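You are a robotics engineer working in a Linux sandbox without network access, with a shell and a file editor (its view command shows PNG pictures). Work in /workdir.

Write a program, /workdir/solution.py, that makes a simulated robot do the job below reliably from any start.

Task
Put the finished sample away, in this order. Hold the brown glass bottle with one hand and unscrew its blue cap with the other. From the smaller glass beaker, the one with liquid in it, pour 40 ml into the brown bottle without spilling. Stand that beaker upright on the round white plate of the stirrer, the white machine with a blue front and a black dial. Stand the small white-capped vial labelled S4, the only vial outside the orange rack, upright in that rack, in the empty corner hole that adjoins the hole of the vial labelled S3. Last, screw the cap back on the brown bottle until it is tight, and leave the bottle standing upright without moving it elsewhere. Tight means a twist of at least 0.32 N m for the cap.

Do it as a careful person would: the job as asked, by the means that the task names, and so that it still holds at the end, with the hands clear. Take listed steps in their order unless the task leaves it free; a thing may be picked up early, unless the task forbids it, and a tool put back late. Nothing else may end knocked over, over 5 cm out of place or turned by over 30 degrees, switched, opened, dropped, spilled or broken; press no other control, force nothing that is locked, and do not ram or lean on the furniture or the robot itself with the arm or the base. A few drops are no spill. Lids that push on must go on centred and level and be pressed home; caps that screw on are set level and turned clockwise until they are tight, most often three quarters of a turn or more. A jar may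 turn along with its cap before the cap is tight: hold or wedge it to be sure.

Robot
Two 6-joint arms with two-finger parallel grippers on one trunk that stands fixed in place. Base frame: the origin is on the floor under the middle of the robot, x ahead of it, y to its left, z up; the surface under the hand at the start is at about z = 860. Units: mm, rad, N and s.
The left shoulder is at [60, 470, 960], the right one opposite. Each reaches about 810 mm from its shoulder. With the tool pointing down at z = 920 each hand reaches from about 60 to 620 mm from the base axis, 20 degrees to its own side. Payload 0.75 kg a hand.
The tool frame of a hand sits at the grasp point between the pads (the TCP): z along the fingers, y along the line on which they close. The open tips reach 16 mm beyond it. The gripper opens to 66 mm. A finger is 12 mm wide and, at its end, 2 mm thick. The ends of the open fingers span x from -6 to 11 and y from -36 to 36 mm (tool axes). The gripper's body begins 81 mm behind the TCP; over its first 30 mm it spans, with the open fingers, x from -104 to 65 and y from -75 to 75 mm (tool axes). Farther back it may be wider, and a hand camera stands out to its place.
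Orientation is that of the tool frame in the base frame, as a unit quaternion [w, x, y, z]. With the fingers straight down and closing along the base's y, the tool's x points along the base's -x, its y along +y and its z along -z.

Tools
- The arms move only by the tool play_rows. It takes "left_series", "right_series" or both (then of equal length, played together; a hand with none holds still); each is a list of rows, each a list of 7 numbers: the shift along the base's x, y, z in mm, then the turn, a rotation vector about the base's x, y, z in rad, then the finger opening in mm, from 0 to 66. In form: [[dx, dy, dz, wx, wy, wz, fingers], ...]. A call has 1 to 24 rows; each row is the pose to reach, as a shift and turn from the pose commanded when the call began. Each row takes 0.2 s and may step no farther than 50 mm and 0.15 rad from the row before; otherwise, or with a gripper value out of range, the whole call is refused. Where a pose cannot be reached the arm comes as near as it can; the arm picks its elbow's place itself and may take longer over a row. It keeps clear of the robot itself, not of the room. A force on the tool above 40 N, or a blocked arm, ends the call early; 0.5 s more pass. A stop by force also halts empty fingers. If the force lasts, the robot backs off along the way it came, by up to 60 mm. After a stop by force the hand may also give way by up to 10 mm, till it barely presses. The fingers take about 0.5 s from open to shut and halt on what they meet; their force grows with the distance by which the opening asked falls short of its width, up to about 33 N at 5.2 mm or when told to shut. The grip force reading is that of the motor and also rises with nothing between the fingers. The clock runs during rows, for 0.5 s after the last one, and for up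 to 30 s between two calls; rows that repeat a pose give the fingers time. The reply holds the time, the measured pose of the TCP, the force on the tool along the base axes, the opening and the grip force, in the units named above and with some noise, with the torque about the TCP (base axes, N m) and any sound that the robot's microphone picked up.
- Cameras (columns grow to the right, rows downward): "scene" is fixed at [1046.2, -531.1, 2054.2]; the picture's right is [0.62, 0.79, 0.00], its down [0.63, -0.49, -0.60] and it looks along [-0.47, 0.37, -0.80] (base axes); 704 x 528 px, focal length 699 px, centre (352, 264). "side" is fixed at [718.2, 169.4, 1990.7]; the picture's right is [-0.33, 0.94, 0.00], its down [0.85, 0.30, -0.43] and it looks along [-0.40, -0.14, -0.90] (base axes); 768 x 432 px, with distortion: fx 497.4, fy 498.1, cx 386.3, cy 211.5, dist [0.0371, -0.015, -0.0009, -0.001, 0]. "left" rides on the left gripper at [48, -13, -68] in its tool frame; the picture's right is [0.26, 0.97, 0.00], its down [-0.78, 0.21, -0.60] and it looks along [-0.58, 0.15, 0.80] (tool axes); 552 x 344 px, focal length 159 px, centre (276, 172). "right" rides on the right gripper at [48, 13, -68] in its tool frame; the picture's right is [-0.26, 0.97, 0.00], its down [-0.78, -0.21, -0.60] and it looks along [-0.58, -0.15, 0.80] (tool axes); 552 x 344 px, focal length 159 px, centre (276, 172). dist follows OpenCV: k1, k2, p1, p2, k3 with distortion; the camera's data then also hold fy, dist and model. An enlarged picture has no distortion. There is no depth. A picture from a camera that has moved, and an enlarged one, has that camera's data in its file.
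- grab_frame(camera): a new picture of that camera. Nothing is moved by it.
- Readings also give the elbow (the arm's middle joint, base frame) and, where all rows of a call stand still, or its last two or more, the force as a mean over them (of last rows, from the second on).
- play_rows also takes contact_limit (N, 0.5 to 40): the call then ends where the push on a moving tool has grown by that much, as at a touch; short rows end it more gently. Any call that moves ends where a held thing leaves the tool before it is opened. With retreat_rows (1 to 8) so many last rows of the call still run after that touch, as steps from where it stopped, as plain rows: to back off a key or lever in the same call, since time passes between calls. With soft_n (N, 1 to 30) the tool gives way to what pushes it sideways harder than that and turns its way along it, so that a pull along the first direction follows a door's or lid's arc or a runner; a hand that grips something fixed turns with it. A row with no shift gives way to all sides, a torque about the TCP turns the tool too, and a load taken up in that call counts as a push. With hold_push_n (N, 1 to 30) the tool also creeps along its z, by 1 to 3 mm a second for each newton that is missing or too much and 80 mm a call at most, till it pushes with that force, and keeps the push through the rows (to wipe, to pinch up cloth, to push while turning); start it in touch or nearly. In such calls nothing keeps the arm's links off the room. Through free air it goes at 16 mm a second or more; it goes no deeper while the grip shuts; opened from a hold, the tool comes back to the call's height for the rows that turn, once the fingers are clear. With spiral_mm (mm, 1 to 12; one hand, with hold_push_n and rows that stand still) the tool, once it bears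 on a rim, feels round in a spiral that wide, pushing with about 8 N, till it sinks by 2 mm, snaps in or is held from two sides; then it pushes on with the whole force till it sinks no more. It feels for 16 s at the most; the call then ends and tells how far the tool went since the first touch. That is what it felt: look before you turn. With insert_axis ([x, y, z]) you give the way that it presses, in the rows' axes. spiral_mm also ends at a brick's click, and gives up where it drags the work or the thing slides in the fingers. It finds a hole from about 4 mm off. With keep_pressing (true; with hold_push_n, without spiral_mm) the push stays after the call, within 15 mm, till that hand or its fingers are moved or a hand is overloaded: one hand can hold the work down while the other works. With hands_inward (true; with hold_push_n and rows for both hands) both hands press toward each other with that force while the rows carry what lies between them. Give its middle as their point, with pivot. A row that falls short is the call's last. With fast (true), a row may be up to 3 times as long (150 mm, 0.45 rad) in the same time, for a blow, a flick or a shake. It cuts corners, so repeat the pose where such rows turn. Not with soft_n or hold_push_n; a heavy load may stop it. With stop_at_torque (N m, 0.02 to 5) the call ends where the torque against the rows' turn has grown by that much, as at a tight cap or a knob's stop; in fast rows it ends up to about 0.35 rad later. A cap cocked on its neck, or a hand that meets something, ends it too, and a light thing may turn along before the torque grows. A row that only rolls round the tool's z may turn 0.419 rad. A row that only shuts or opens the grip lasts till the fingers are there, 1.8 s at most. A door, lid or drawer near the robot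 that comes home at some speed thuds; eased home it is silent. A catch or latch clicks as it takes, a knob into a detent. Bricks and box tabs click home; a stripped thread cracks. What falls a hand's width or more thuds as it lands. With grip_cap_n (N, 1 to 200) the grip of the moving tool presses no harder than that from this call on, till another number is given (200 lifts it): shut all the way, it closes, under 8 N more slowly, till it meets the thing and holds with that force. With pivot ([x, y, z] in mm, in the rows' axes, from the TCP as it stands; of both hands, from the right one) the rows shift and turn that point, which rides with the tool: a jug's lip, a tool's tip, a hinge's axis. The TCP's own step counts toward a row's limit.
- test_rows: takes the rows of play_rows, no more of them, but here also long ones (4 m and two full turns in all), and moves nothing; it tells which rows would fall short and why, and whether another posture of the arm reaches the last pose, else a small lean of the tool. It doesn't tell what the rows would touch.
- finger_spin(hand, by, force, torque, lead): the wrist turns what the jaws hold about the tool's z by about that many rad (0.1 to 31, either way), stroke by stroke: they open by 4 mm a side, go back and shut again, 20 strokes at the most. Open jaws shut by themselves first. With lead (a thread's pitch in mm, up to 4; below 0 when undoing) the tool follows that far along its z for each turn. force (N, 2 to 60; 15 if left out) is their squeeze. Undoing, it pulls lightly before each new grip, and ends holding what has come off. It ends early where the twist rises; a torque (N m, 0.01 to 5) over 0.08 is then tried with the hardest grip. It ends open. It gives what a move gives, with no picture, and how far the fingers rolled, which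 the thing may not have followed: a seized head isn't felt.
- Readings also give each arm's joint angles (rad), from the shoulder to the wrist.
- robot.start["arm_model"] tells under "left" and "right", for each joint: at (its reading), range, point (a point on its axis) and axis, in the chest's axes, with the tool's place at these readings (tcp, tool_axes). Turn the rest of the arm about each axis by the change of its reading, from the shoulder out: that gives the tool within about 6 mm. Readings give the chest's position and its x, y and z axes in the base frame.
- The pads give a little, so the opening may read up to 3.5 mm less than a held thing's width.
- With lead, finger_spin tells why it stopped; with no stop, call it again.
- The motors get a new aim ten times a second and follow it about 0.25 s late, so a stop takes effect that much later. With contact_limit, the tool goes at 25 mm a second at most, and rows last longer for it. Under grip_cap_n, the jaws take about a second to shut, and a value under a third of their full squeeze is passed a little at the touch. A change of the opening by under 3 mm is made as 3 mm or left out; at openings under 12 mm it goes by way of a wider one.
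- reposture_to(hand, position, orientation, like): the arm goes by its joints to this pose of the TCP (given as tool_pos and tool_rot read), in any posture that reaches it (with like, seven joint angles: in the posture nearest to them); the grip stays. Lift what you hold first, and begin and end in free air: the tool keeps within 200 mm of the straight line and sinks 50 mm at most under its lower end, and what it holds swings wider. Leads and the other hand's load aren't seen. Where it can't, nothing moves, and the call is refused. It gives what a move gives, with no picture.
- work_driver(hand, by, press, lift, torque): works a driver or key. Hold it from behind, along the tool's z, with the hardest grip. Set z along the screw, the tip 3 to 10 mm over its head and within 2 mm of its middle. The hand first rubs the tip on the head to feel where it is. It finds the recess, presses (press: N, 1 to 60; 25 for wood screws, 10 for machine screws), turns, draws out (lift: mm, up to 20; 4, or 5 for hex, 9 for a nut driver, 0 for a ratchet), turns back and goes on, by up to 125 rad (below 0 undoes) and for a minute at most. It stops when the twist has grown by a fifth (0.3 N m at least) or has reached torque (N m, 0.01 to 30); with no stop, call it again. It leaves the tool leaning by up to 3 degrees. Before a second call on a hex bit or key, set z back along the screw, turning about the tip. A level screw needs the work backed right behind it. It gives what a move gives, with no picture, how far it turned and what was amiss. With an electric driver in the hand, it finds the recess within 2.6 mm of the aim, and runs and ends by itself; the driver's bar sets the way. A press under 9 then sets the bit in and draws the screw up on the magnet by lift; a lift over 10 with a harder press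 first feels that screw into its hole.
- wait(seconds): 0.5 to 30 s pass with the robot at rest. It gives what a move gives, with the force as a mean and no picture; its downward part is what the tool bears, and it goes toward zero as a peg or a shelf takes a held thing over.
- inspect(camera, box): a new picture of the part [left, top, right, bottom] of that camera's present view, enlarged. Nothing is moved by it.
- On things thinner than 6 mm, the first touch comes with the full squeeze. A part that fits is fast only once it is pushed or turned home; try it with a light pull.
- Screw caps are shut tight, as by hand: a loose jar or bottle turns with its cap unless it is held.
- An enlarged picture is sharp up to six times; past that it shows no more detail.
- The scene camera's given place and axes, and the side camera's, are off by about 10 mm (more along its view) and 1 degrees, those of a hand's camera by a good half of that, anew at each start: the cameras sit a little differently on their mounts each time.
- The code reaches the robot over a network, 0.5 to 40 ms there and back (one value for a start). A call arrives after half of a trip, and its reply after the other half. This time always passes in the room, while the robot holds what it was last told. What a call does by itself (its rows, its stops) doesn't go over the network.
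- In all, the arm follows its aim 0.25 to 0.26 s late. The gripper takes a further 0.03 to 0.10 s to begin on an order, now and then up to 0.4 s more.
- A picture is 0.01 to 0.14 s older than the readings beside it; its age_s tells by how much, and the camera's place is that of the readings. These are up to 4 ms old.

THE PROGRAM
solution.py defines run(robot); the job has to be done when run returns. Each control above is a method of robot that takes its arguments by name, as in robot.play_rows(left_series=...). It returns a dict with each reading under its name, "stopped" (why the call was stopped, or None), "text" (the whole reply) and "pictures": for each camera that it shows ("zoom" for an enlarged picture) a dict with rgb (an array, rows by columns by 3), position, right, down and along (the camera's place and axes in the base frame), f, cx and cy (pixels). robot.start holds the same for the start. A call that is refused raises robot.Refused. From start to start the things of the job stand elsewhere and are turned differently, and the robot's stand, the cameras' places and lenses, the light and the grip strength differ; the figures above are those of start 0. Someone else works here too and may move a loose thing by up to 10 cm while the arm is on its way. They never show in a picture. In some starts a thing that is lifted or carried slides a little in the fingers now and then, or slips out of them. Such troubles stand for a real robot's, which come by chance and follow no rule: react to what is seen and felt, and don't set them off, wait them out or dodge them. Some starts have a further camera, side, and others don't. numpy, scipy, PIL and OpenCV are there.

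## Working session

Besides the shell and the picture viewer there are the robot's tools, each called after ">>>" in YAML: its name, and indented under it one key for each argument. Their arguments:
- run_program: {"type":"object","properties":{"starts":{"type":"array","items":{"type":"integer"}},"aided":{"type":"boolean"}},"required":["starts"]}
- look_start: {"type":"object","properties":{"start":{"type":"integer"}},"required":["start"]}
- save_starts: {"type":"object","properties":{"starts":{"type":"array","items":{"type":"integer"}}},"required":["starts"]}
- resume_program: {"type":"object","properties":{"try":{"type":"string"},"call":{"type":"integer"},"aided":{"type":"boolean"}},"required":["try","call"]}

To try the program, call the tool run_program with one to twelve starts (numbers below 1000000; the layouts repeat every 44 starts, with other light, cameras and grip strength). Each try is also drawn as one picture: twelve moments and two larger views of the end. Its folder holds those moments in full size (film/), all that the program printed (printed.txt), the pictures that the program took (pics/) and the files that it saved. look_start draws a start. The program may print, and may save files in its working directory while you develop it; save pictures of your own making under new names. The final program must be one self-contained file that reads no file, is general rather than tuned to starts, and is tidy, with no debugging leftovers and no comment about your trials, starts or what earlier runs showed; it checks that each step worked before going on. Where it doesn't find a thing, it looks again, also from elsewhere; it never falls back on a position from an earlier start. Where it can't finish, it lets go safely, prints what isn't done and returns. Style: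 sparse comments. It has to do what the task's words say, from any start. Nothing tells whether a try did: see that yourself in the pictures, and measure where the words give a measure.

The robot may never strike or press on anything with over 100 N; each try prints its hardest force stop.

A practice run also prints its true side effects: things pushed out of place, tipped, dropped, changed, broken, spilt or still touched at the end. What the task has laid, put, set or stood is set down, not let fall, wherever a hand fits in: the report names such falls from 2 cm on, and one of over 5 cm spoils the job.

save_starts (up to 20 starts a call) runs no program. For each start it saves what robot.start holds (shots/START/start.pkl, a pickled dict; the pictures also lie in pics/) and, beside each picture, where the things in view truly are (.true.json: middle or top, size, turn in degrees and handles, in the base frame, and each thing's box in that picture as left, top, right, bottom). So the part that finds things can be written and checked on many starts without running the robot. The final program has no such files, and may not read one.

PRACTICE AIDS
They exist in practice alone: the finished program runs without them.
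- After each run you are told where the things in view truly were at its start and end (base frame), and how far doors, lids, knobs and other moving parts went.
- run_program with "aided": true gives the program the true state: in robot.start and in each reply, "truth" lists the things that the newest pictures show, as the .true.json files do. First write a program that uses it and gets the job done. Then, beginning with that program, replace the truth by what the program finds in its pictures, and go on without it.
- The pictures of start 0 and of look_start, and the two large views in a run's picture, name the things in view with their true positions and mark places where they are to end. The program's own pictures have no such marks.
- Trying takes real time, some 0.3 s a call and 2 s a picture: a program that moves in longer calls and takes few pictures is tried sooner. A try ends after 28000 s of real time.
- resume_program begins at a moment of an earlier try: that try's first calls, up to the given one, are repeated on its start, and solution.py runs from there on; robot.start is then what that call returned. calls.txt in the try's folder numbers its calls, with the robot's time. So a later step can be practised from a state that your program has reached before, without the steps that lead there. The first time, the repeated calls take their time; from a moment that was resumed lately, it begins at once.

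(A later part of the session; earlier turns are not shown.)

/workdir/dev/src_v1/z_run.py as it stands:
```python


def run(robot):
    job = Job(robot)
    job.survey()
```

```bash
cd /workdir; wc -l src/*.py; cat src/a_core.py src/e_hand.py
```

```text
  382 src/a_core.py
  214 src/b_survey.py
  178 src/c_fit.py
  276 src/d_things.py
  222 src/e_hand.py
  140 src/f_job.py
  313 src/g_bottle.py
  174 src/h_beaker.py
   92 src/i_vial.py
   26 src/z_run.py
 2017 total
"""Put the finished sample away: open the bottle, pour, stow beaker and vial, close the bottle.

Units are mm, rad, N and ml. The arms are first calibrated against the bench top.
"""
import copy

import cv2
import numpy as np
from scipy.ndimage import map_coordinates
from scipy.optimize import least_squares, minimize
from scipy.spatial import cKDTree
from scipy.spatial.transform import Rotation

BENCH = 860.0
UP = np.array([0.0, 0.0, 1.0])
OPEN = 66.0


class Failed(Exception):
    """A step could not be done."""


def turn(vector):
    return Rotation.from_rotvec(vector).as_matrix()


def turn_of(matrix):
    return Rotation.from_matrix(matrix).as_rotvec()


def rot_y(a):
    c, s = np.cos(a), np.sin(a)
    return np.array([[c, 0, s], [0, 1, 0], [-s, 0, c]])


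def rot_z(a):
    c, s = np.cos(a), np.sin(a)
    return np.array([[c, -s, 0], [s, c, 0], [0, 0, 1]])


def facing(heading, pitch, roll=0.0):
    """Tool axes for fingers that point along heading, pitch below level."""
    return rot_z(heading) @ rot_y(np.pi / 2 + pitch) @ rot_z(roll)


def norm(v):
    return float(np.linalg.norm(v))


def unit(v):
    return np.asarray(v, float) / norm(v)


def wrap(a):
    return (a + np.pi) % (2 * np.pi) - np.pi


def bearing(v):
    return float(np.arctan2(v[1], v[0]))


def level(a):
    return np.array([np.cos(a), np.sin(a), 0.0])


def at(xy, height):
    return np.array([xy[0], xy[1], BENCH + height])


def apart(a, b):
    return norm(np.subtract(a[:2], b[:2]))


class View:
    """A picture with its pinhole camera."""

    def __init__(self, picture):
        self.rgb = picture['rgb']
        self.f = picture['f']
        self.centre = np.array([picture['cx'], picture['cy']], float)
        self.p = np.array(picture['position'], float)
        u, _, v = np.linalg.svd(np.array([picture[k] for k in ('right', 'down', 'along')], float).T)
        self.R = u @ v
        self.signals = {}

    def signal(self, make):
        if make not in self.signals:
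            self.signals[make] = make(self.rgb)
        return self.signals[make]

    def placed(self, R, p):
        view = copy.copy(self)
        view.R, view.p = R, p
        return view

    def shifted(self, x):
        return self.placed(turn(x[3:]) @ self.R, self.p + x[:3])

    def depth(self, points):
        return (np.asarray(points, float) - self.p) @ self.R[:, 2]

    def project(self, points):
        d = (np.asarray(points, float) - self.p) @ self.R
        return self.centre + self.f * d[..., :2] / np.maximum(d[..., 2:], 1e-3)

    def ray(self, uv):
        d = (np.asarray(uv, float) - self.centre) / self.f
        return np.concatenate([d, np.ones(d.shape[:-1] + (1,))], -1) @ self.R.T

    def hit(self, uv, height=0.0):
        d = self.ray(uv)
        return self.p + d * ((BENCH + height - self.p[2]) / d[..., 2:])

    def inside(self, uv, margin=0):
        h, w = self.rgb.shape[:2]
        return (uv[..., 0] > margin) & (uv[..., 0] < w - margin) & (uv[..., 1] > margin) & (uv[..., 1] < h - margin)

    def sample(self, image, uv):
        uv = (uv - 0.5).astype(np.float32)
        return cv2.remap(image, uv[..., 0], uv[..., 1], cv2.INTER_LINEAR, borderMode=cv2.BORDER_REPLICATE)


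class Arm:
    """One arm: kinematics, calibration and moves that allow for the joints' friction."""

    UPPER, UPPER_LEAN, FORE, HAND = 305.85, 0.196, 300.0, 199.8
    JOINTS = [0, 1, 3, 4, 5, 6]
    PLAY = np.array([0.0025, 0.018, 0.008, 0.002, 0.003, 0.002])
    STIFFNESS = 1000 * np.array([100.0, 265.0, 227.0, 20.0, 37.0, 12.0])
    LEAST_BEND = 0.42
    other = None

    def __init__(self, robot, side):
        self.robot, self.side = robot, side
        start = robot.start
        model = start['arm_model'][side]
        self.base = np.add(start['chest position'], model['point'][1])
        self.sign = np.array([1.0] * 6 if side == 'right' else [-1.0, 1, 1, -1, 1, -1])
        self.limits = np.array(model['range'])[self.JOINTS].T
        self.error = np.zeros(15)
        self.camera_error, self.camera_spread = np.zeros(6), np.array([5, 5, 6, 0.008, 0.008, 0.008])
        self.grip = OPEN
        self.read(start)
        self.aim, self.push = self.q, np.zeros(6)
        R, p = self.forward(self.q)
        camera = View(start['pictures'][side])
        self.mount = R.T @ camera.R, R.T @ (camera.p - p)
        self.frame = camera.rgb.shape[1::-1], camera.f, camera.centre

    def chain(self, q):
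        waist = rot_z(q[0])
        elbow = self.base + (waist @ rot_y(q[1] + self.UPPER_LEAN))[:, 2] * self.UPPER
        fore = waist @ rot_y(q[1] + q[2])
        wrist = elbow + fore[:, 2] * self.FORE
        rolled = fore @ rot_z(q[3])
        R = rolled @ rot_y(q[4]) @ rot_z(q[5])
        axes = np.array([UP, waist[:, 1], waist[:, 1], fore[:, 2], rolled[:, 1], R[:, 2]])
        return R, wrist + R[:, 2] * self.HAND, axes, np.array([self.base, self.base, elbow, wrist, wrist, wrist])

    def forward(self, q):
        return self.chain(q)[:2]

    def jacobian(self, q):
        _, p, axes, points = self.chain(q)
        return np.vstack([np.cross(axes, p - points).T, axes.T])

    def levers(self, q):
        """How far upper arm, forearm and hand stand out from the shoulder's plumb line, each up to 1."""
        R, _, axes, _ = self.chain(q)
        out = np.cross(R[:, 2], -UP)
        return np.sin(q[1] + self.UPPER_LEAN), np.sin(q[1] + q[2]), axes @ out

    def sag(self, q):
        upper, fore, hand = self.levers(q)
        return 1e-3 * np.array([0, 18 * upper + 13 * fore + 5 * hand[1], 4 * fore + 2 * hand[2], 0, 5 * hand[4], 0])

    def offsets(self, q, error=None):
        e = self.error if error is None else error
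        upper, fore, hand = self.levers(q)
        return e[:6] + [0, e[12] * (upper + 0.7 * fore), e[13] * fore, e[14] * hand[3], e[14] * hand[4], 0]

    def pose(self, q=None, error=None):
        """True axes and place of the tool at these joint readings."""
        q = self.q if q is None else q
        return self.forward(q + self.offsets(q, error))

    def eye(self, q=None, error=None):
        e = self.error if error is None else error
        R, p = self.pose(q, e)
        return R @ turn(e[9:12]) @ self.mount[0], p + R @ (self.mount[1] + e[6:9])

    def balls(self, q):
        """Balls (x, y, z, radius) that roughly cover the arm."""
        R, p, _, joints = self.chain(q)
        nodes = np.c_[[self.base - 100 * UP, self.base, joints[2], joints[3], p - 130 * R[:, 2], p - 90 * R[:, 2], p],
                      [60, 50, 40, 40, 40, 75, 20]]
        return np.vstack([np.linspace(a, b, n) for a, b, n in zip(nodes, nodes[1:], (2, 7, 7, 2, 1, 4))])

    def hides(self, eye, points, q=None):
        """Which points the arm hides from an eye."""
        balls = self.balls(self.q if q is None else q)
        rays = np.reshape(points, (-1, 3)) - eye
        length = np.linalg.norm(rays, axis=1, keepdims=True)
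        along = rays / length @ (balls[:, :3] - eye).T
        return np.any((((balls[:, :3] - eye) ** 2).sum(1) - along ** 2 < balls[:, 3] ** 2) & (along < length), axis=1)

    def stretch(self, q):
        return norm(self.chain(q)[3][3] - self.base)

    def solve(self, R, p, near=None):
        """Joint readings that truly put the tool at this pose, or None."""
        w = p - R[:, 2] * self.HAND - self.base
        out = np.hypot(w[0], w[1])
        c = (w @ w - self.UPPER ** 2 - self.FORE ** 2) / (2 * self.UPPER * self.FORE)
        if not -1 < c < np.cos(self.LEAST_BEND - self.UPPER_LEAN):
            return None
        bend = np.arccos(c)
        lean = np.arctan2(out, w[2]) - np.arctan2(self.FORE * np.sin(bend), self.UPPER + self.FORE * np.cos(bend))
        M = (rot_z(bearing(w)) @ rot_y(lean + bend)).T @ R
        found = []
        for s in (1, -1):
            q = np.array([bearing(w), lean - self.UPPER_LEAN, bend + self.UPPER_LEAN, np.arctan2(s * M[1, 2], s * M[0, 2]),
                          s * np.arccos(np.clip(M[2, 2], -1, 1)), np.arctan2(s * M[2, 1], -s * M[2, 0])])
            q -= self.offsets(q - self.offsets(q))
            if np.all(q > self.limits[0] + 0.03) and np.all(q < self.limits[1] - 0.03):
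                found.append(q)
        return min(found, key=lambda q: abs(q[3]) if near is None else np.abs(q - near).sum(), default=None)

    def read(self, reply):
        self.reply = reply
        self.width = reply[self.side + '_grip_width']
        q = np.array(reply[self.side + '_joint angles'])[self.JOINTS] * self.sign
        _, p, axes, points = self.chain(q)
        at_elbow = np.zeros((3, 6))
        at_elbow[:, :2] = np.cross(axes[:2], points[2] - self.base).T
        A = np.vstack([self.jacobian(q)[:3] / 0.15, at_elbow / 0.15, np.eye(6) / 6e-4])
        b = np.r_[(reply[self.side + '_tool_pos'] - p) / 0.15, (reply[self.side + '_elbow'] - points[2]) / 0.15, np.zeros(6)]
        self.q = q + np.linalg.lstsq(A, b, rcond=None)[0]

    def call(self, tool, **arguments):
        reply = getattr(self.robot, tool)(**arguments)
        for arm in (self, self.other):
            arm.read(reply)
        return reply

    @property
    def lag(self):
        """How far the motors' aim leads the joints: what friction can explain, and any push asked for."""
        return self.push + np.clip(self.aim - self.push - self.q, -self.PLAY, self.PLAY)

    def play(self, aims, grip=None, **options):
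        """Send motor aims (joint space) as rows; gives why it stopped, or None."""
        self.grip = self.grip if grip is None else float(np.clip(grip, 0, OPEN))
        while len(aims):
            last = self.q + self.lag
            R0, p0 = Ra, pa = self.forward(last - self.sag(last))
            rows = []
            while len(aims) and len(rows) < 24:
                share = 1.0
                while True:
                    aim = last + share * (aims[0] - last)
                    R, p = self.forward(aim - self.sag(aim))
                    if norm(p - pa) < 48 and norm(turn_of(R @ Ra.T)) < 0.145:
                        break
                    share *= 0.7
                aims = aims[1:] if share == 1 else aims
                last, Ra, pa = aim, R, p
                rows.append([float(v) for v in (*(p - p0), *turn_of(R @ R0.T), self.grip)])
            stop = self.call('play_rows', **{self.side + '_series': rows}, **options)['stopped']
            self.aim = last
            if stop:
                for arm in (self, self.other):
                    arm.aim, arm.push = arm.q + arm.sag(arm.q), np.zeros(6)
                return stop
        return None

    def give(self):
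        """How far the tool yields upward, in mm for each newton."""
        return float(self.jacobian(self.q)[2] ** 2 @ (1 / self.STIFFNESS))

    def press(self, force):
        """Keep bearing down with this force on what the tool rests on."""
        push = -force * self.jacobian(self.q)[2] / self.STIFFNESS
        if not self.play([self.q + self.lag + s * (push - self.push) for s in (0.3, 0.6, 0.85, 1)]):
            self.push = push

    def follow(self, path, rest=0, **options):
        """Pass through joint readings, one a row, leading each joint by its friction."""
        aims, lag, last = [], self.lag, self.q
        for q in path:
            lag = np.clip(lag + 6 * (q - last), -self.PLAY, self.PLAY)
            aims.append(q + lag)
            last = q
        return self.play(aims + aims[-1:] * rest, **options)

    @staticmethod
    def eased(rows):
        """Shares of a way that takes this many rows at full speed, with a soft start and stop."""
        n = int(np.ceil(rows)) + (3 if rows > 1 else 1)
        k = np.arange(n)
        speed = np.minimum(1, np.minimum((k + 1) / 2.5, (n - k - 0.5) / 3))
        return np.cumsum(speed) / speed.sum()

    def swing(self, goal, speed=180.0, **options):
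        """Go to joint readings by the joints."""
        poses = [self.forward(self.q + s * (goal - self.q)) for s in np.linspace(0, 1, 9)]
        way = max(max(norm(b[1] - a[1]), 300 * norm(turn_of(b[0] @ a[0].T))) for a, b in zip(poses, poses[1:])) * 8
        way = max(way, 150 * np.abs(goal - self.q).max())
        return self.follow([self.q + s * (goal - self.q) for s in self.eased(way / (0.2 * speed))], **options)

    def trace(self, poses, q=None):
        """Joint readings along true poses, or None where one is out of reach."""
        path = []
        for R, p in poses:
            q = self.solve(R, p, q)
            if q is None:
                return None
            path.append(q)
        return path

    def line(self, R, p, speed=100.0, **options):
        """Go straight to a true pose."""
        R0, p0 = self.pose()
        w = turn_of(R @ R0.T)
        way = max(norm(p - p0), 200 * norm(w))
        path = self.trace([(turn(s * w) @ R0, p0 + s * (p - p0)) for s in self.eased(way / (0.2 * speed))], self.q)
        if path is None or np.abs(np.diff([self.q] + path, axis=0)).max() > 0.5:
            goal = self.solve(R, p, self.q)
            if goal is None:
                raise Failed(f'the {self.side} hand does not reach {np.round(p)}')
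            return self.swing(goal, speed, **options)
        return self.follow(path, **options)

    def nudge(self, R, p, slack, tilt, point):
        """Bring a point of the tool to its place at this pose. Shoulder and elbow stick, so they move only if they must."""
        Rn, pn = self.pose()
        J = self.jacobian(self.q + self.offsets(self.q))
        J[:3] += np.cross(J[3:].T, Rn @ point).T
        scale = np.r_[slack, [tilt] * 3]
        A, b = J / scale[:, None], np.r_[p + R @ point - pn - Rn @ point, turn_of(R @ Rn.T)] / scale
        for free in ([0, 3, 4, 5], [0, 2, 3, 4, 5], [0, 1, 3, 4, 5], list(range(6))):
            step = np.zeros(6)
            step[free] = np.linalg.solve(A[:, free].T @ A[:, free] + 100 * np.eye(len(free)), A[:, free].T @ b)
            if norm(b - A @ step) < 0.8:
                break
        lag = np.where(np.abs(step) > 4e-4, np.sign(step) * self.PLAY, self.lag)
        lag[1:3] = np.where(step[1:3] == 0, 0.3 * self.lag[1:3], lag[1:3])
        first, last = self.q + 0.3 * self.lag + 0.7 * lag, self.q + step + lag
        return self.play([first + s * (last - first) for s in (0, 0.3, 0.55, 0.75, 0.9, 1, 1)])

    def settle(self, R, p, across=0.7, height=2.0, tilt=0.02, point=np.zeros(3), tries=6):
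        """Correct the rest error of a point of the tool."""
        for _ in range(tries):
            Rn, pn = self.pose()
            miss = p + R @ point - pn - Rn @ point
            if norm(miss[:2]) < across and abs(miss[2]) < height and norm(turn_of(R @ Rn.T)) < tilt:
                return True
            self.nudge(R, p, [across / 3, across / 3, height], tilt, point)
        return False

    def fingers(self, width, rest=1, **options):
        return self.play([self.q + self.lag] * (1 + rest), grip=width, **options)

    def look(self, target=None, radius=None):
        """A picture from the hand, enlarged round a target if one is given."""
        (w, h), f, centre = self.frame
        R, p = self.eye()
        box = [0, 0, w, h] if target is None else box_round((target - p) @ R, radius, f, centre, w, h)
        view = View(self.robot.inspect(camera=self.side, box=box)['pictures']['zoom']).placed(R, p)
        view.q = self.q.copy()
        return view


def box_round(d, radius, f, centre, w, h):
    """Part of a w by h picture that shows a ball at d (camera axes)."""
    if d[2] < 20:
        return [0, 0, w, h]
    uv = centre + f * d[:2] / d[2]
    half_h = float(np.clip(radius * f * norm(d) / d[2] ** 2, h / 12, h / 2))
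    half = np.array([half_h * w / h, half_h])
    uv = np.clip(uv, half, [w, h] - half)
    return [int(round(v)) for v in (*(uv - half), *(uv + half))]


class Slipped(Failed):
    """What a hand held has left it."""


def block(xs, ys, zs, step=14):
    grid = np.stack(np.meshgrid(*[np.linspace(a, b, 2 + int(abs(b - a) / step)) for a, b in (xs, ys, zs)]), -1).reshape(-1, 3)
    return grid[np.any((grid == grid.min(0)) | (grid == grid.max(0)), axis=1)]


class Hand(Arm):
    """An arm with its shape, what it holds, and moves that keep clear of the things around."""

    BODY = np.vstack([block((31, 65), (-30, 30), (-85, -51)), block((-104, -25), (-22, 22), (-125, -81)),
                      block((-22, 22), (-75, 75), (-111, -81)), block((-30, 30), (-30, 30), (-215, -111), 25)])
    FINGER = np.array([(x, y, 16 - d) for d in (0, 7, 14, 22, 30, 40, 52, 65, 80)
                       for x in np.linspace(-1 - 0.36 * min(d, 60), 8.5 + 0.33 * min(d, 65), 3)
                       for y in (0.1 * d, 3 + 0.42 * min(d, 55))])

    def __init__(self, robot, side, things):
        super().__init__(robot, side)
        self.things = things
        self.load = self.seat = self.first_seat = self.load_width = self.home = None

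    def cloud(self, q, width=None):
        """Points on hand, forearm and load."""
        R, p, _, joints = self.chain(q + self.offsets(q))
        finger = self.FINGER + [0, (self.width if width is None else width) / 2, 0]
        points = [self.BODY, finger, finger * [1, -1, 1]]
        if self.load:
            radius, height = self.load.outline[-1]
            points.append(self.seat[1] + np.vstack([ring(radius, 0, 12), ring(radius, height, 12)]) @ self.seat[0].T)
        fore = np.linspace(joints[2], joints[3], 8)[:, None] + 32 * np.vstack([np.eye(3), -np.eye(3)])
        return np.vstack([p + np.vstack(points) @ R.T, fore.reshape(-1, 3)])

    def beside(self, q, width):
        """This hand for planning, with the other one at these joint readings."""
        hand = copy.copy(self)
        hand.other = copy.copy(self.other)
        hand.other.q, hand.other.width = q, width
        return hand

    def room(self, path, skip=(), width=None):
        """Least distance to the bench, the things on it and the other hand along joint readings."""
        points = np.vstack([self.cloud(q, width) for q in path])
        gaps = [thing.gap(points) for thing in self.things if thing.place is not None and thing is not self.load and thing not in skip]
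        other = cKDTree(self.other.cloud(self.other.q)).query(points, distance_upper_bound=60)[0].min()
        return min(*gaps, other - 5, points[:, 2].min() - BENCH + 8, 50)

    def cost(self, poses, skip=(), width=None):
        """What lack of room and of reach at these poses counts for."""
        path = self.trace(poses)
        room = 0 if path is None else self.room(path, skip, width)
        if room < 3:
            return np.inf
        return 0.1 * max(0, 20 - room) + 0.2 * max(0, 10 - room) + 0.04 * max(0, max(map(self.stretch, path)) - 570)

    def cheapest(self, options, skip=(), width=None):
        """Of (cost, poses, ...) the cheapest, with its whole cost."""
        found, least = None, np.inf
        for option in sorted(options, key=lambda option: option[0]):
            if option[0] >= least:
                break
            cost = option[0] + self.cost(option[1], skip, width)
            if cost < least:
                found, least = option, cost
        if found is None:
            raise Failed(f'the {self.side} hand has no room or reach')
        return least, *found[1:]

    def best(self, options, skip=(), width=None):
        return self.cheapest(options, skip, width)[1:]

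    def play(self, aims, grip=None, **options):
        stop = super().play(aims, grip, **options)
        if self.load and self.grip == 0 and (self.width < self.load_width - 8 or 'left the' in (stop or '')):
            thing, self.load = self.load, None
            thing.place = at(self.pose()[1], 0)
            raise Slipped(f'the {thing.name} slipped from the {self.side} hand')
        return stop

    def raised(self, q, lift, stretch=575):
        """Joint readings with the tool higher, drawn back as far as its reach needs."""
        R, p = self.pose(q)
        for back in np.arange(0, 200, 10):
            higher = self.solve(R, p + lift * UP - back * level(q[0]), q)
            if higher is not None and self.stretch(higher) < max(stretch, self.stretch(q) + 2):
                return higher
        return q

    def rise(self, height=200):
        """Go up, at first as straight as the arm can."""
        for most, stretch, speed in ((32, 596, 60), (np.inf, 575, 120)):
            lift = min(most, BENCH + height - self.pose()[1][2])
            if lift > 8:
                self.reach(*self.pose(self.raised(self.q, lift, stretch)), speed)

    def arrived(self, R, p, within):
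        Rn, pn = self.pose()
        return norm(p - pn) < within and norm(turn_of(R @ Rn.T)) < 0.2

    def travel(self, goal, speed=180.0):
        """Go to joint readings, over whatever is in the way."""
        if goal is None or self.room([goal]) < -3:
            raise Failed(f'the {self.side} hand has no room or reach')
        for _ in range(3):
            wanted = min(30, self.room([self.q]) - 2, self.room([goal]) - 2)
            routes = []
            for first, last in ((0, 0), (60, 0), (0, 60), (60, 60), (130, 60), (60, 130), (130, 130), (200, 200)):
                stops = [self.raised(q, lift) for q, lift in ((self.q, first), (goal, last)) if lift] + [goal]
                path = np.vstack([np.linspace(a, b, 3 + int(12 * np.abs(b - a).max())) for a, b in zip([self.q] + stops, stops)])
                routes.append((self.room(path), stops))
                if routes[-1][0] >= wanted:
                    break
            room, stops = max(routes, key=lambda route: route[0])
            if room < min(wanted, 8):
                raise Failed(f'the {self.side} hand finds no free way')
            if not any(self.swing(q, speed, rest=int(q is goal)) for q in stops) and self.arrived(*self.pose(goal), 30):
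                # With the wrist almost straight, the hand creeps on after its readings have come to rest.
                if abs(goal[4]) < 0.35:
                    self.call('wait', seconds=2)
                return
        raise Failed(f'the {self.side} arm is held up')

    def go(self, R, p, speed=180.0):
        self.travel(self.solve(R, p), speed)

    def reach(self, R, p, speed=60.0):
        """A straight move that has to arrive."""
        for _ in range(2):
            if not self.line(R, p, speed) and self.arrived(R, p, 12):
                return
        raise Failed(f'the {self.side} hand is held up')

    def along(self, poses, **options):
        """Pass through true poses, one a row."""
        path = self.trace(poses, self.q)
        if path is None:
            raise Failed(f'the {self.side} hand does not reach so far')
        return self.follow(path, **options)

    def shut(self, name, least, most):
        self.fingers(0, rest=2)
        if not least < self.width < most:
            width = self.width
            self.fingers(OPEN)
            raise Failed(f'the fingers shut to {width:.0f} mm on the {name}')

    def take(self, thing, heading, height, foot=None):
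        """Note how an upright thing sits in the shut fingers, which hold it at this height."""
        foot = thing.place if foot is None else foot
        R, p = self.pose()
        up = unit(R.T @ UP * [1, 0, 1])
        middle = R.T @ (foot + height * UP - p) * [1, 0, 1]
        ahead = R.T @ level(heading)
        ahead = unit(ahead - up * (ahead @ up))
        self.load, self.load_width, self.home = thing, self.width, (heading, foot)
        self.seat = self.first_seat = np.column_stack([ahead, np.cross(up, ahead), up]), middle - height * up

    def carried(self):
        """Axes and foot of the load."""
        R, p = self.pose()
        return R @ self.seat[0], p + R @ self.seat[1]

    def carrying(self, axes, foot):
        """The tool's pose that gives the load these axes and this foot."""
        R = axes @ self.seat[0].T
        return R, foot - R @ self.seat[1]

    def review(self, limit=np.inf):
        """Measure how the load sits now; gives how far it has slid since it was taken, which may not pass the limit."""
        view, (R, p) = self.look(), self.pose()
        self.seat = self.load.follow(view.placed(R.T @ view.R, R.T @ (view.p - p)), *self.seat)
        axes, foot = (now - first for now, first in zip(self.seat, self.first_seat))
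        slid = max(norm(foot), norm(foot + self.load.outline[-1][1] * axes[:, 2]))
        if slid > limit:
            raise Failed(f'the {self.load.name} has slid in the fingers')
        return slid

    def hover(self, axes, foot, across, height=2.5, tries=6):
        """Bring the load to rest with these axes at this foot."""
        return self.settle(*self.carrying(axes, foot), across, height, point=self.seat[1], tries=tries)

    def ease(self, axes, foot):
        """Lower the load in steps, till it is at this foot or held up; gives the way that is left."""
        start = height = self.carried()[1][2]
        stuck, strain = 0.0, np.zeros(6)
        for _ in range(30):
            if height < foot[2] + 1.5:
                break
            self.nudge(*self.carrying(axes, np.r_[foot[:2], height - 3]), [0.25, 0.25, 1.0], 0.03, self.seat[1])
            moved = height - self.carried()[1][2]
            height -= moved
            stuck, strain = (0.0, 0.0) if moved > 2 else (stuck + 3 - moved, strain + self.aim - self.q - self.lag)
            if stuck > (2.5 + 2 * self.give()) * (1 if height < start - 2 else 2):
                self.play([self.q + self.lag - s * strain for s in (0.5, 1)])
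                self.aim = self.q
                break
        return height - foot[2]

    def feel_in(self):
        """Feel round on a rim till the load sinks in."""
        if not self.play([self.q + self.lag] * 3, hold_push_n=4, spiral_mm=4, insert_axis=[0, 0, -1]):
            self.aim = self.q

    def put(self, heading, foot):
        """Set the load down and open the fingers."""
        axes = rot_z(heading)
        self.review()
        self.reach(*self.carrying(axes, foot + 12 * UP))
        self.hover(axes, foot + 10 * UP, across=2.0, height=3.0, tries=3)
        self.ease(axes, foot - 15 * UP)
        self.let_go()

    def let_go(self, opening=OPEN):
        if self.load:
            self.load.place, self.load = self.carried()[1], None
        if self.push.any():
            self.press(0)
        self.play([self.q + 0.3 * self.lag])
        self.fingers(opening, rest=2)
```

```bash
cd /workdir; cat src/f_job.py src/h_beaker.py src/z_run.py
```

```text
class Job:
    """The bench, the two hands and the ways of finding things that all steps share."""

    def __init__(self, robot):
        self.robot = robot
        self.things = Bottle(), Cap(), Beaker(), Vial(), Rack(), Plate(), LargeBeaker()
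        self.bottle, self.cap, self.beaker, self.vial, self.rack, self.plate, self.large_beaker = self.things
        self.left, self.right = self.hands = Hand(robot, 'left', self.things), Hand(robot, 'right', self.things)
        self.left.other, self.right.other = self.right, self.left
        self.bench = Bench(robot, self.hands)

    def pictures(self, hand, stops):
        views = []
        for q in stops:
            if q is not None and hand.room([q]) > 25:
                hand.travel(q, speed=220)
                views.append(hand.look())
        return views

    def rest(self, hand):
        """Lift a hand and draw it back to its own side."""
        hand.rise()
        heading = -0.15 * np.sign(hand.base[1])
        hand.go(facing(heading, 1.2), at(hand.base + 260 * level(heading), 290), speed=220)

    def survey(self):
        for hand in self.hands:
            hand.travel(self.bench.parking(hand), speed=220)
        self.bench.draw()
        taken = []
        for hand in (self.right, self.left):
            views = self.pictures(hand, self.bench.tour(hand))
            self.rest(hand)
            if not self.bench.calibrate(hand, views):
                raise Failed(f'the {hand.side} arm could not be calibrated')
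            taken += [(hand, view) for view in views]
        views = [view.placed(*hand.eye(view.q)) for hand, view in taken] + [self.bench.overview]
        plane = Plane((240, -600), (880, 420))
        self.large_beaker.search(plane, views)
        for thing, hand in ((self.rack, self.left), (self.plate, self.right), (self.bottle, self.right),
                            (self.beaker, self.right), (self.vial, self.left)):
            if not thing.search(plane, views, self.others(thing)):
                self.search(hand, thing)
                self.rest(hand)

    def others(self, thing):
        return [other for other in self.things if other is not thing and other.place is not None]

    def search(self, hand, thing):
        """Look for a thing from above: round its last place, then all over the bench."""
        hand.rise()
        if thing.place is not None:
            toward = bearing(thing.place - hand.base)
            spots = [at(thing.place - back * level(toward + swerve), 240) for back, swerve in ((170, -0.6), (90, 0), (170, 0.6))]
            views = self.pictures(hand, [hand.solve(facing(bearing(thing.place - p), 1.1), p) for p in spots])
            views.append(self.bench.zoom(thing.middle(), 170))
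            if thing.search(Plane(thing.place[:2] - 200, thing.place[:2] + 200), views, self.others(thing)):
                return
        views = self.pictures(hand, self.bench.tour(hand))
        self.rest(hand)
        if not thing.search(Plane((240, -600), (880, 420)), views + [self.bench.mosaic()], self.others(thing)):
            raise Failed(f'the {thing.name} is not to be found')

    @staticmethod
    def viewpoint(hand, thing, height=200):
        """A pose from which a hand looks down at a thing from before it."""
        toward = bearing(thing.place - hand.base)
        options = [(back / 100, [(facing(toward, 0.9), at(thing.place - back * level(toward), height))]) for back in range(70, 300, 20)]
        return hand.best(options)[0][0]

    def inspect(self, hand, thing, plan):
        """Measure a thing from the viewpoints of a plan; if it is not there, find it and plan anew."""
        for _ in range(3):
            viewpoints, *rest = plan()
            views = []
            for R, p in viewpoints:
                hand.go(R, p)
                views.append(hand.look(thing.middle(), thing.size()))
                if not thing.confirm(views[-1]):
                    break
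            else:
                return views, *rest
            self.search(hand, thing)
        raise Failed(f'the {thing.name} does not show clearly')

    def look_at(self, hand, thing):
        self.inspect(hand, thing, lambda: ([self.viewpoint(hand, thing)],))

    def verify(self, hand, thing, foot, within):
        """Make sure that a thing stands at this foot; if it is not seen there, look for it on the bench."""
        height = foot[2] - BENCH
        thing.place = at(thing.place, height)

        def seen(look):
            return thing.confirm(look(thing.middle(), thing.size() + 20), height) and apart(thing.place, foot) < within

        there = seen(hand.look)
        if not there:
            hand.rise()
            hand.go(*self.viewpoint(hand, thing, height + 150))
            there = seen(hand.look)
        self.rest(hand)
        if not there and not seen(self.bench.zoom):
            self.search(hand, thing)
            raise Failed(f'the {thing.name} is not in its place')

    def set_aside(self, hand):
        """Stand the load where it was taken from the bench, or else on a free spot near the front."""
        thing, (heading, home) = hand.load, hand.home
        spots = [(0.0, heading, home)] if home[2] < BENCH + 10 else []
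        for x in self.rack.place[0] - np.array([230, 200, 170]):
            for y in np.sign(hand.base[1]) * np.arange(160, 560, 30):
                spot = at((x, y), 0)
                nearest = min(other.gap(spot[None]) for other in self.others(thing))
                way = apart(spot, self.beaker.place - 110 * level(bearing(self.beaker.place - hand.base)))
                cost = 3 + max(0, 130 - nearest) / 20 + max(0, 120 - way) / 20 + apart(spot, home) / 500
                spots.append((cost, heading + bearing(spot - hand.base) - bearing(home - hand.base), spot))
        poses, heading, spot = hand.best([(cost, [hand.carrying(rot_z(a), p + h * UP) for h in (50, 10)], a, p) for cost, a, p in spots])
        hand.go(*poses[0], speed=140)
        hand.put(heading, spot)
        hand.rise(110)

    def withdraw(self):
        """Set down what is carried, let go and draw both hands back; tells whether that went well."""
        clear = True
        for hand in sorted(self.hands, key=lambda hand: hand.push.any()):
            try:
                if hand.load:
                    hand.rise(hand.pose()[1][2] - BENCH + 32)
                    self.set_aside(hand)
                elif hand.grip == 0 and hand.width > 10:
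                    hand.let_go(hand.width + 11)
                self.rest(hand)
                hand.fingers(OPEN, rest=0)
            except (Failed, self.robot.Refused) as trouble:
                print(f'While withdrawing: {trouble}.')
                clear = False
        return clear


class Pouring:
    """The right hand pours, reads the beaker's level on the bench and tops up what is missing."""

    WANTED, GRIP, PITCH, SLIDE = 40.0, 38.0, np.radians(35), 13.0

    def __init__(self, job):
        self.job, self.hand, self.beaker, self.bottle = job, job.right, job.beaker, job.bottle
        self.full = self.spout = self.missed = None

    def viewpoints(self, heading):
        place = at(self.beaker.place, 0)
        return [(facing(heading, 1.45), place + 125 * UP + 10 * level(heading)),
                (facing(heading, 1.0), place + 112 * UP - 48 * level(heading))]

    def grasp_way(self, heading, place):
        R = facing(heading, self.PITCH)
        return [(R, place + self.GRIP * UP - back * level(heading) + up * UP) for back, up in ((60, 35), (45, 12), (20, 4), (0, 0))]

    def plan_look(self):
        toward = bearing(self.beaker.place - self.hand.base)
        return self.hand.best([(abs(swerve), self.viewpoints(toward + swerve)) for swerve in np.arange(-1.2, 1.3, 0.2)], width=OPEN)

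    def measure(self):
        """How much is in the beaker, by two pictures from the hand and one from the scene camera."""
        self.hand.fingers(OPEN, rest=0)
        views, = self.job.inspect(self.hand, self.beaker, self.plan_look)
        place, amounts = self.beaker.place, []
        for view in [self.job.bench.zoom(self.beaker.middle(), 55)] + views:
            if self.beaker.confirm(view):
                amounts.append(self.beaker.content(view))
                if view is views[0]:
                    self.spout = self.beaker.spout(view)
        self.beaker.place = place
        amounts = [amount for amount in amounts if amount is not None]
        if not amounts:
            raise Failed('the level in the beaker does not show')
        return float(np.median(amounts))

    def pouring(self, side, direction, tilt, up=0.0):
        """Axes and foot of the beaker when it pours over the rim at this side of the hand, into this direction."""
        axes = turn(tilt * np.cross(UP, level(direction))) @ rot_z(direction - side)
        lip = at(self.bottle.place, Bottle.MOUTH + 7 + min(25, 11 / np.tan(max(tilt, 0.1))) + up) - 6 * level(direction)
        return axes, lip - axes @ (Beaker.RIM * level(side) + Beaker.HEIGHT * UP)

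    def plan_pour(self):
        """Heading of the grasp, side of the rim to pour over (clear of the spout) and direction to pour in."""
        hand, place = self.hand, self.beaker.place
        toward, onward = bearing(place - hand.base), bearing(self.bottle.place - hand.base)
        seat = facing(0, self.PITCH)
        plans = []
        for side in np.arange(-1.0, 1.1, 0.25):
            ways = []
            for direction in onward + side + np.arange(-1.2, 1.3, 0.15):
                tipped = [self.pouring(side, direction, tilt) for tilt in (0.6, 0.9, 1.2, 1.47)]
                ways.append((0.5 * abs(direction - side - onward) + 0.8 * abs(side),
                             [(axes @ seat, foot + self.GRIP * axes[:, 2]) for axes, foot in tipped], direction))
            grasps = [(abs(swerve), self.grasp_way(toward + swerve, place), toward + swerve) for swerve in np.arange(-0.9, 1.0, 0.15)
                      if abs(wrap(toward + swerve + side - self.spout)) > 0.8]
            try:
                first, _, heading = hand.cheapest(grasps, [self.beaker], OPEN)
                second, _, direction = hand.cheapest(ways, [self.beaker], 52)
            except Failed:
                continue
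            plans.append((first + second, heading, side, direction))
        if not plans:
            raise Failed('there is no room to pour')
        return min(plans)[1:]

    def lift(self, heading):
        """Grasp the beaker and lift it a little."""
        hand, beaker = self.hand, self.beaker
        way = self.grasp_way(heading, beaker.place)
        hand.go(*way[0], speed=120)
        if not beaker.confirm(hand.look(beaker.middle(), beaker.size())):
            raise Failed('the beaker is no longer where it was')
        way = self.grasp_way(heading, beaker.place)
        hand.reach(*way[1])
        hand.settle(*way[1], across=2.0, height=3.0, tries=3)
        hand.reach(*way[3], speed=45)
        hand.settle(*way[3], across=1.2, height=2.0)
        hand.shut(beaker.name, 48, 56)
        hand.take(beaker, heading, self.GRIP)
        hand.reach(*hand.carrying(rot_z(heading), beaker.place + 40 * UP))
        hand.review(self.SLIDE)

    def back_off(self, heading):
        R, p = self.hand.pose()
        self.hand.reach(R, p - 48 * level(heading) + 24 * UP)
        self.hand.reach(R, p - 65 * level(heading) + 60 * UP, speed=100)

    def check_bottle(self):
        """The bottle has to show where it was measured. Less of it will do if it has proved to be hidden there."""
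        bottle = self.bottle
        least = 0.2 if self.missed is not None and apart(self.missed, bottle.place) < 4 else 0.32
        for look in (self.hand.look, self.job.bench.zoom):
            place, _, share = fit([look(bottle.middle(), bottle.size())], bottle.BODY, bottle.place, reaches=(8, 4, 2, 1.3))
            if share[0] > least and apart(place, bottle.place) < 7:
                return
        self.missed = bottle.place
        raise Failed('the bottle is not seen under the beaker')

    def tip(self, side, direction, start, end):
        """Tilt the beaker over the bottle's mouth and back, a little less far if it has slid."""
        hand, tilt, slid = self.hand, start, None

        def pose(tilt, up=0.0):
            return hand.carrying(*self.pouring(side, direction, tilt, up))

        hand.go(*pose(0.5, 20), speed=140)
        hand.review(self.SLIDE)
        self.check_bottle()
        try:
            hand.along([pose(0.5 + s * (start - 0.5), 20 - 20 * s) for s in hand.eased(8)])
            for _ in range(3):
                before, slid = slid, hand.review(self.SLIDE)
                if slid == before:
                    break
                lip = hand.seat[1] + hand.seat[0] @ (Beaker.RIM * level(side) + Beaker.HEIGHT * UP)
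                hand.line(*pose(start), speed=25)
                hand.settle(*pose(start), across=1.5, height=2.0, point=lip, tries=4)
            tilt = end - (0.02 if slid else 0)
            # One go without a halt, so that it does not dribble, and slow at the end, so that it does not gush.
            ahead = np.r_[0, np.cumsum(np.clip(0.003 * np.arange(60) - 0.022, 0.008, 0.025))]
            hand.along([pose(a) for a in tilt - ahead[::-1] if a > start], rest=2)
            hand.call('wait', seconds=5)
        finally:
            hand.along([pose(tilt + s * (0.5 - tilt), 20 * s ** 2) for s in hand.eased(10)])

    def pour(self):
        hand = self.hand
        self.job.look_at(hand, self.bottle)
        for further in (0, 0, 1, 2, 3, 4):
            content = self.measure()
            self.full = content if self.full is None else self.full
            missing = self.WANTED - (self.full - content)
            if missing < (2.0 if further else 1.5):
                return print(f'Poured {self.full - content:.1f} ml.')
            # A long stream draws more after it than the tilt alone would give.
            end = Beaker.tilt_for(content - missing) - 0.0037 * np.sqrt(missing) + 0.006 * further
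            heading, side, direction = self.plan_pour()
            self.lift(heading)
            self.tip(side, direction, Beaker.tilt_for(content) - 0.11, end)
            home = hand.home[1]
            hand.go(*hand.carrying(rot_z(heading), home + 40 * UP), speed=140)
            hand.put(heading, home)
            self.back_off(heading)
        raise Failed('the amount is not right yet')

    def carry_to_plate(self):
        hand, job, plate = self.hand, self.job, self.job.plate
        job.look_at(hand, plate)
        job.inspect(hand, self.beaker, self.plan_look)
        home = self.beaker.place
        toward = bearing(home - hand.base)
        _, heading = hand.best([(abs(swerve), self.grasp_way(toward + swerve, home), toward + swerve)
                                for swerve in np.arange(-0.9, 1.0, 0.15)], [self.beaker], OPEN)
        self.lift(heading)
        hand.reach(*hand.carrying(rot_z(heading), home + 135 * UP), speed=100)
        heading, foot = bearing(plate.place - hand.base), plate.place + Plate.TOP * UP
        axes = rot_z(heading)
        hand.go(*hand.carrying(axes, foot + 65 * UP - 170 * level(heading)), speed=140)
        hand.review(self.SLIDE)
        hand.reach(*hand.carrying(axes, foot + 45 * UP - 30 * level(heading)), speed=90)
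        hand.put(heading, foot)
        self.back_off(heading)
        hand.reach(facing(heading, 0.9), hand.pose()[1] - 30 * level(heading) + 30 * UP, speed=100)

    def stand(self):
        plate = self.job.plate
        if apart(self.beaker.place, plate.place) > 60:
            self.carry_to_plate()
        self.job.verify(self.hand, self.beaker, plate.place + Plate.TOP * UP, 35)


def attempt(job, name, step, tries=7):
    """Do a step, starting it anew after a trouble; tells whether it is done."""
    for _ in range(tries):
        try:
            step()
            return True
        except Exception as trouble:
            print(f'Trouble in {name}: {trouble}.')
            if not (job.withdraw() or job.withdraw()):
                break
    return False


def run(robot):
    job = Job(robot)
    caps, pouring, racking = CapWork(job), Pouring(job), Racking(job)
    steps = [('finding the things', job.survey), ('opening the bottle', caps.open), ('pouring 40 ml', pouring.pour),
             ('standing the beaker on the stirrer', pouring.stand), ('standing vial S4 in the rack', racking.stow),
             ('closing the bottle', caps.close)]
    for k, (name, step) in enumerate(steps):
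        if not attempt(job, name, step):
            print('Not done: ' + ', '.join(name for name, _ in steps[k:]) + '.')
            return
    print('All done.')
```

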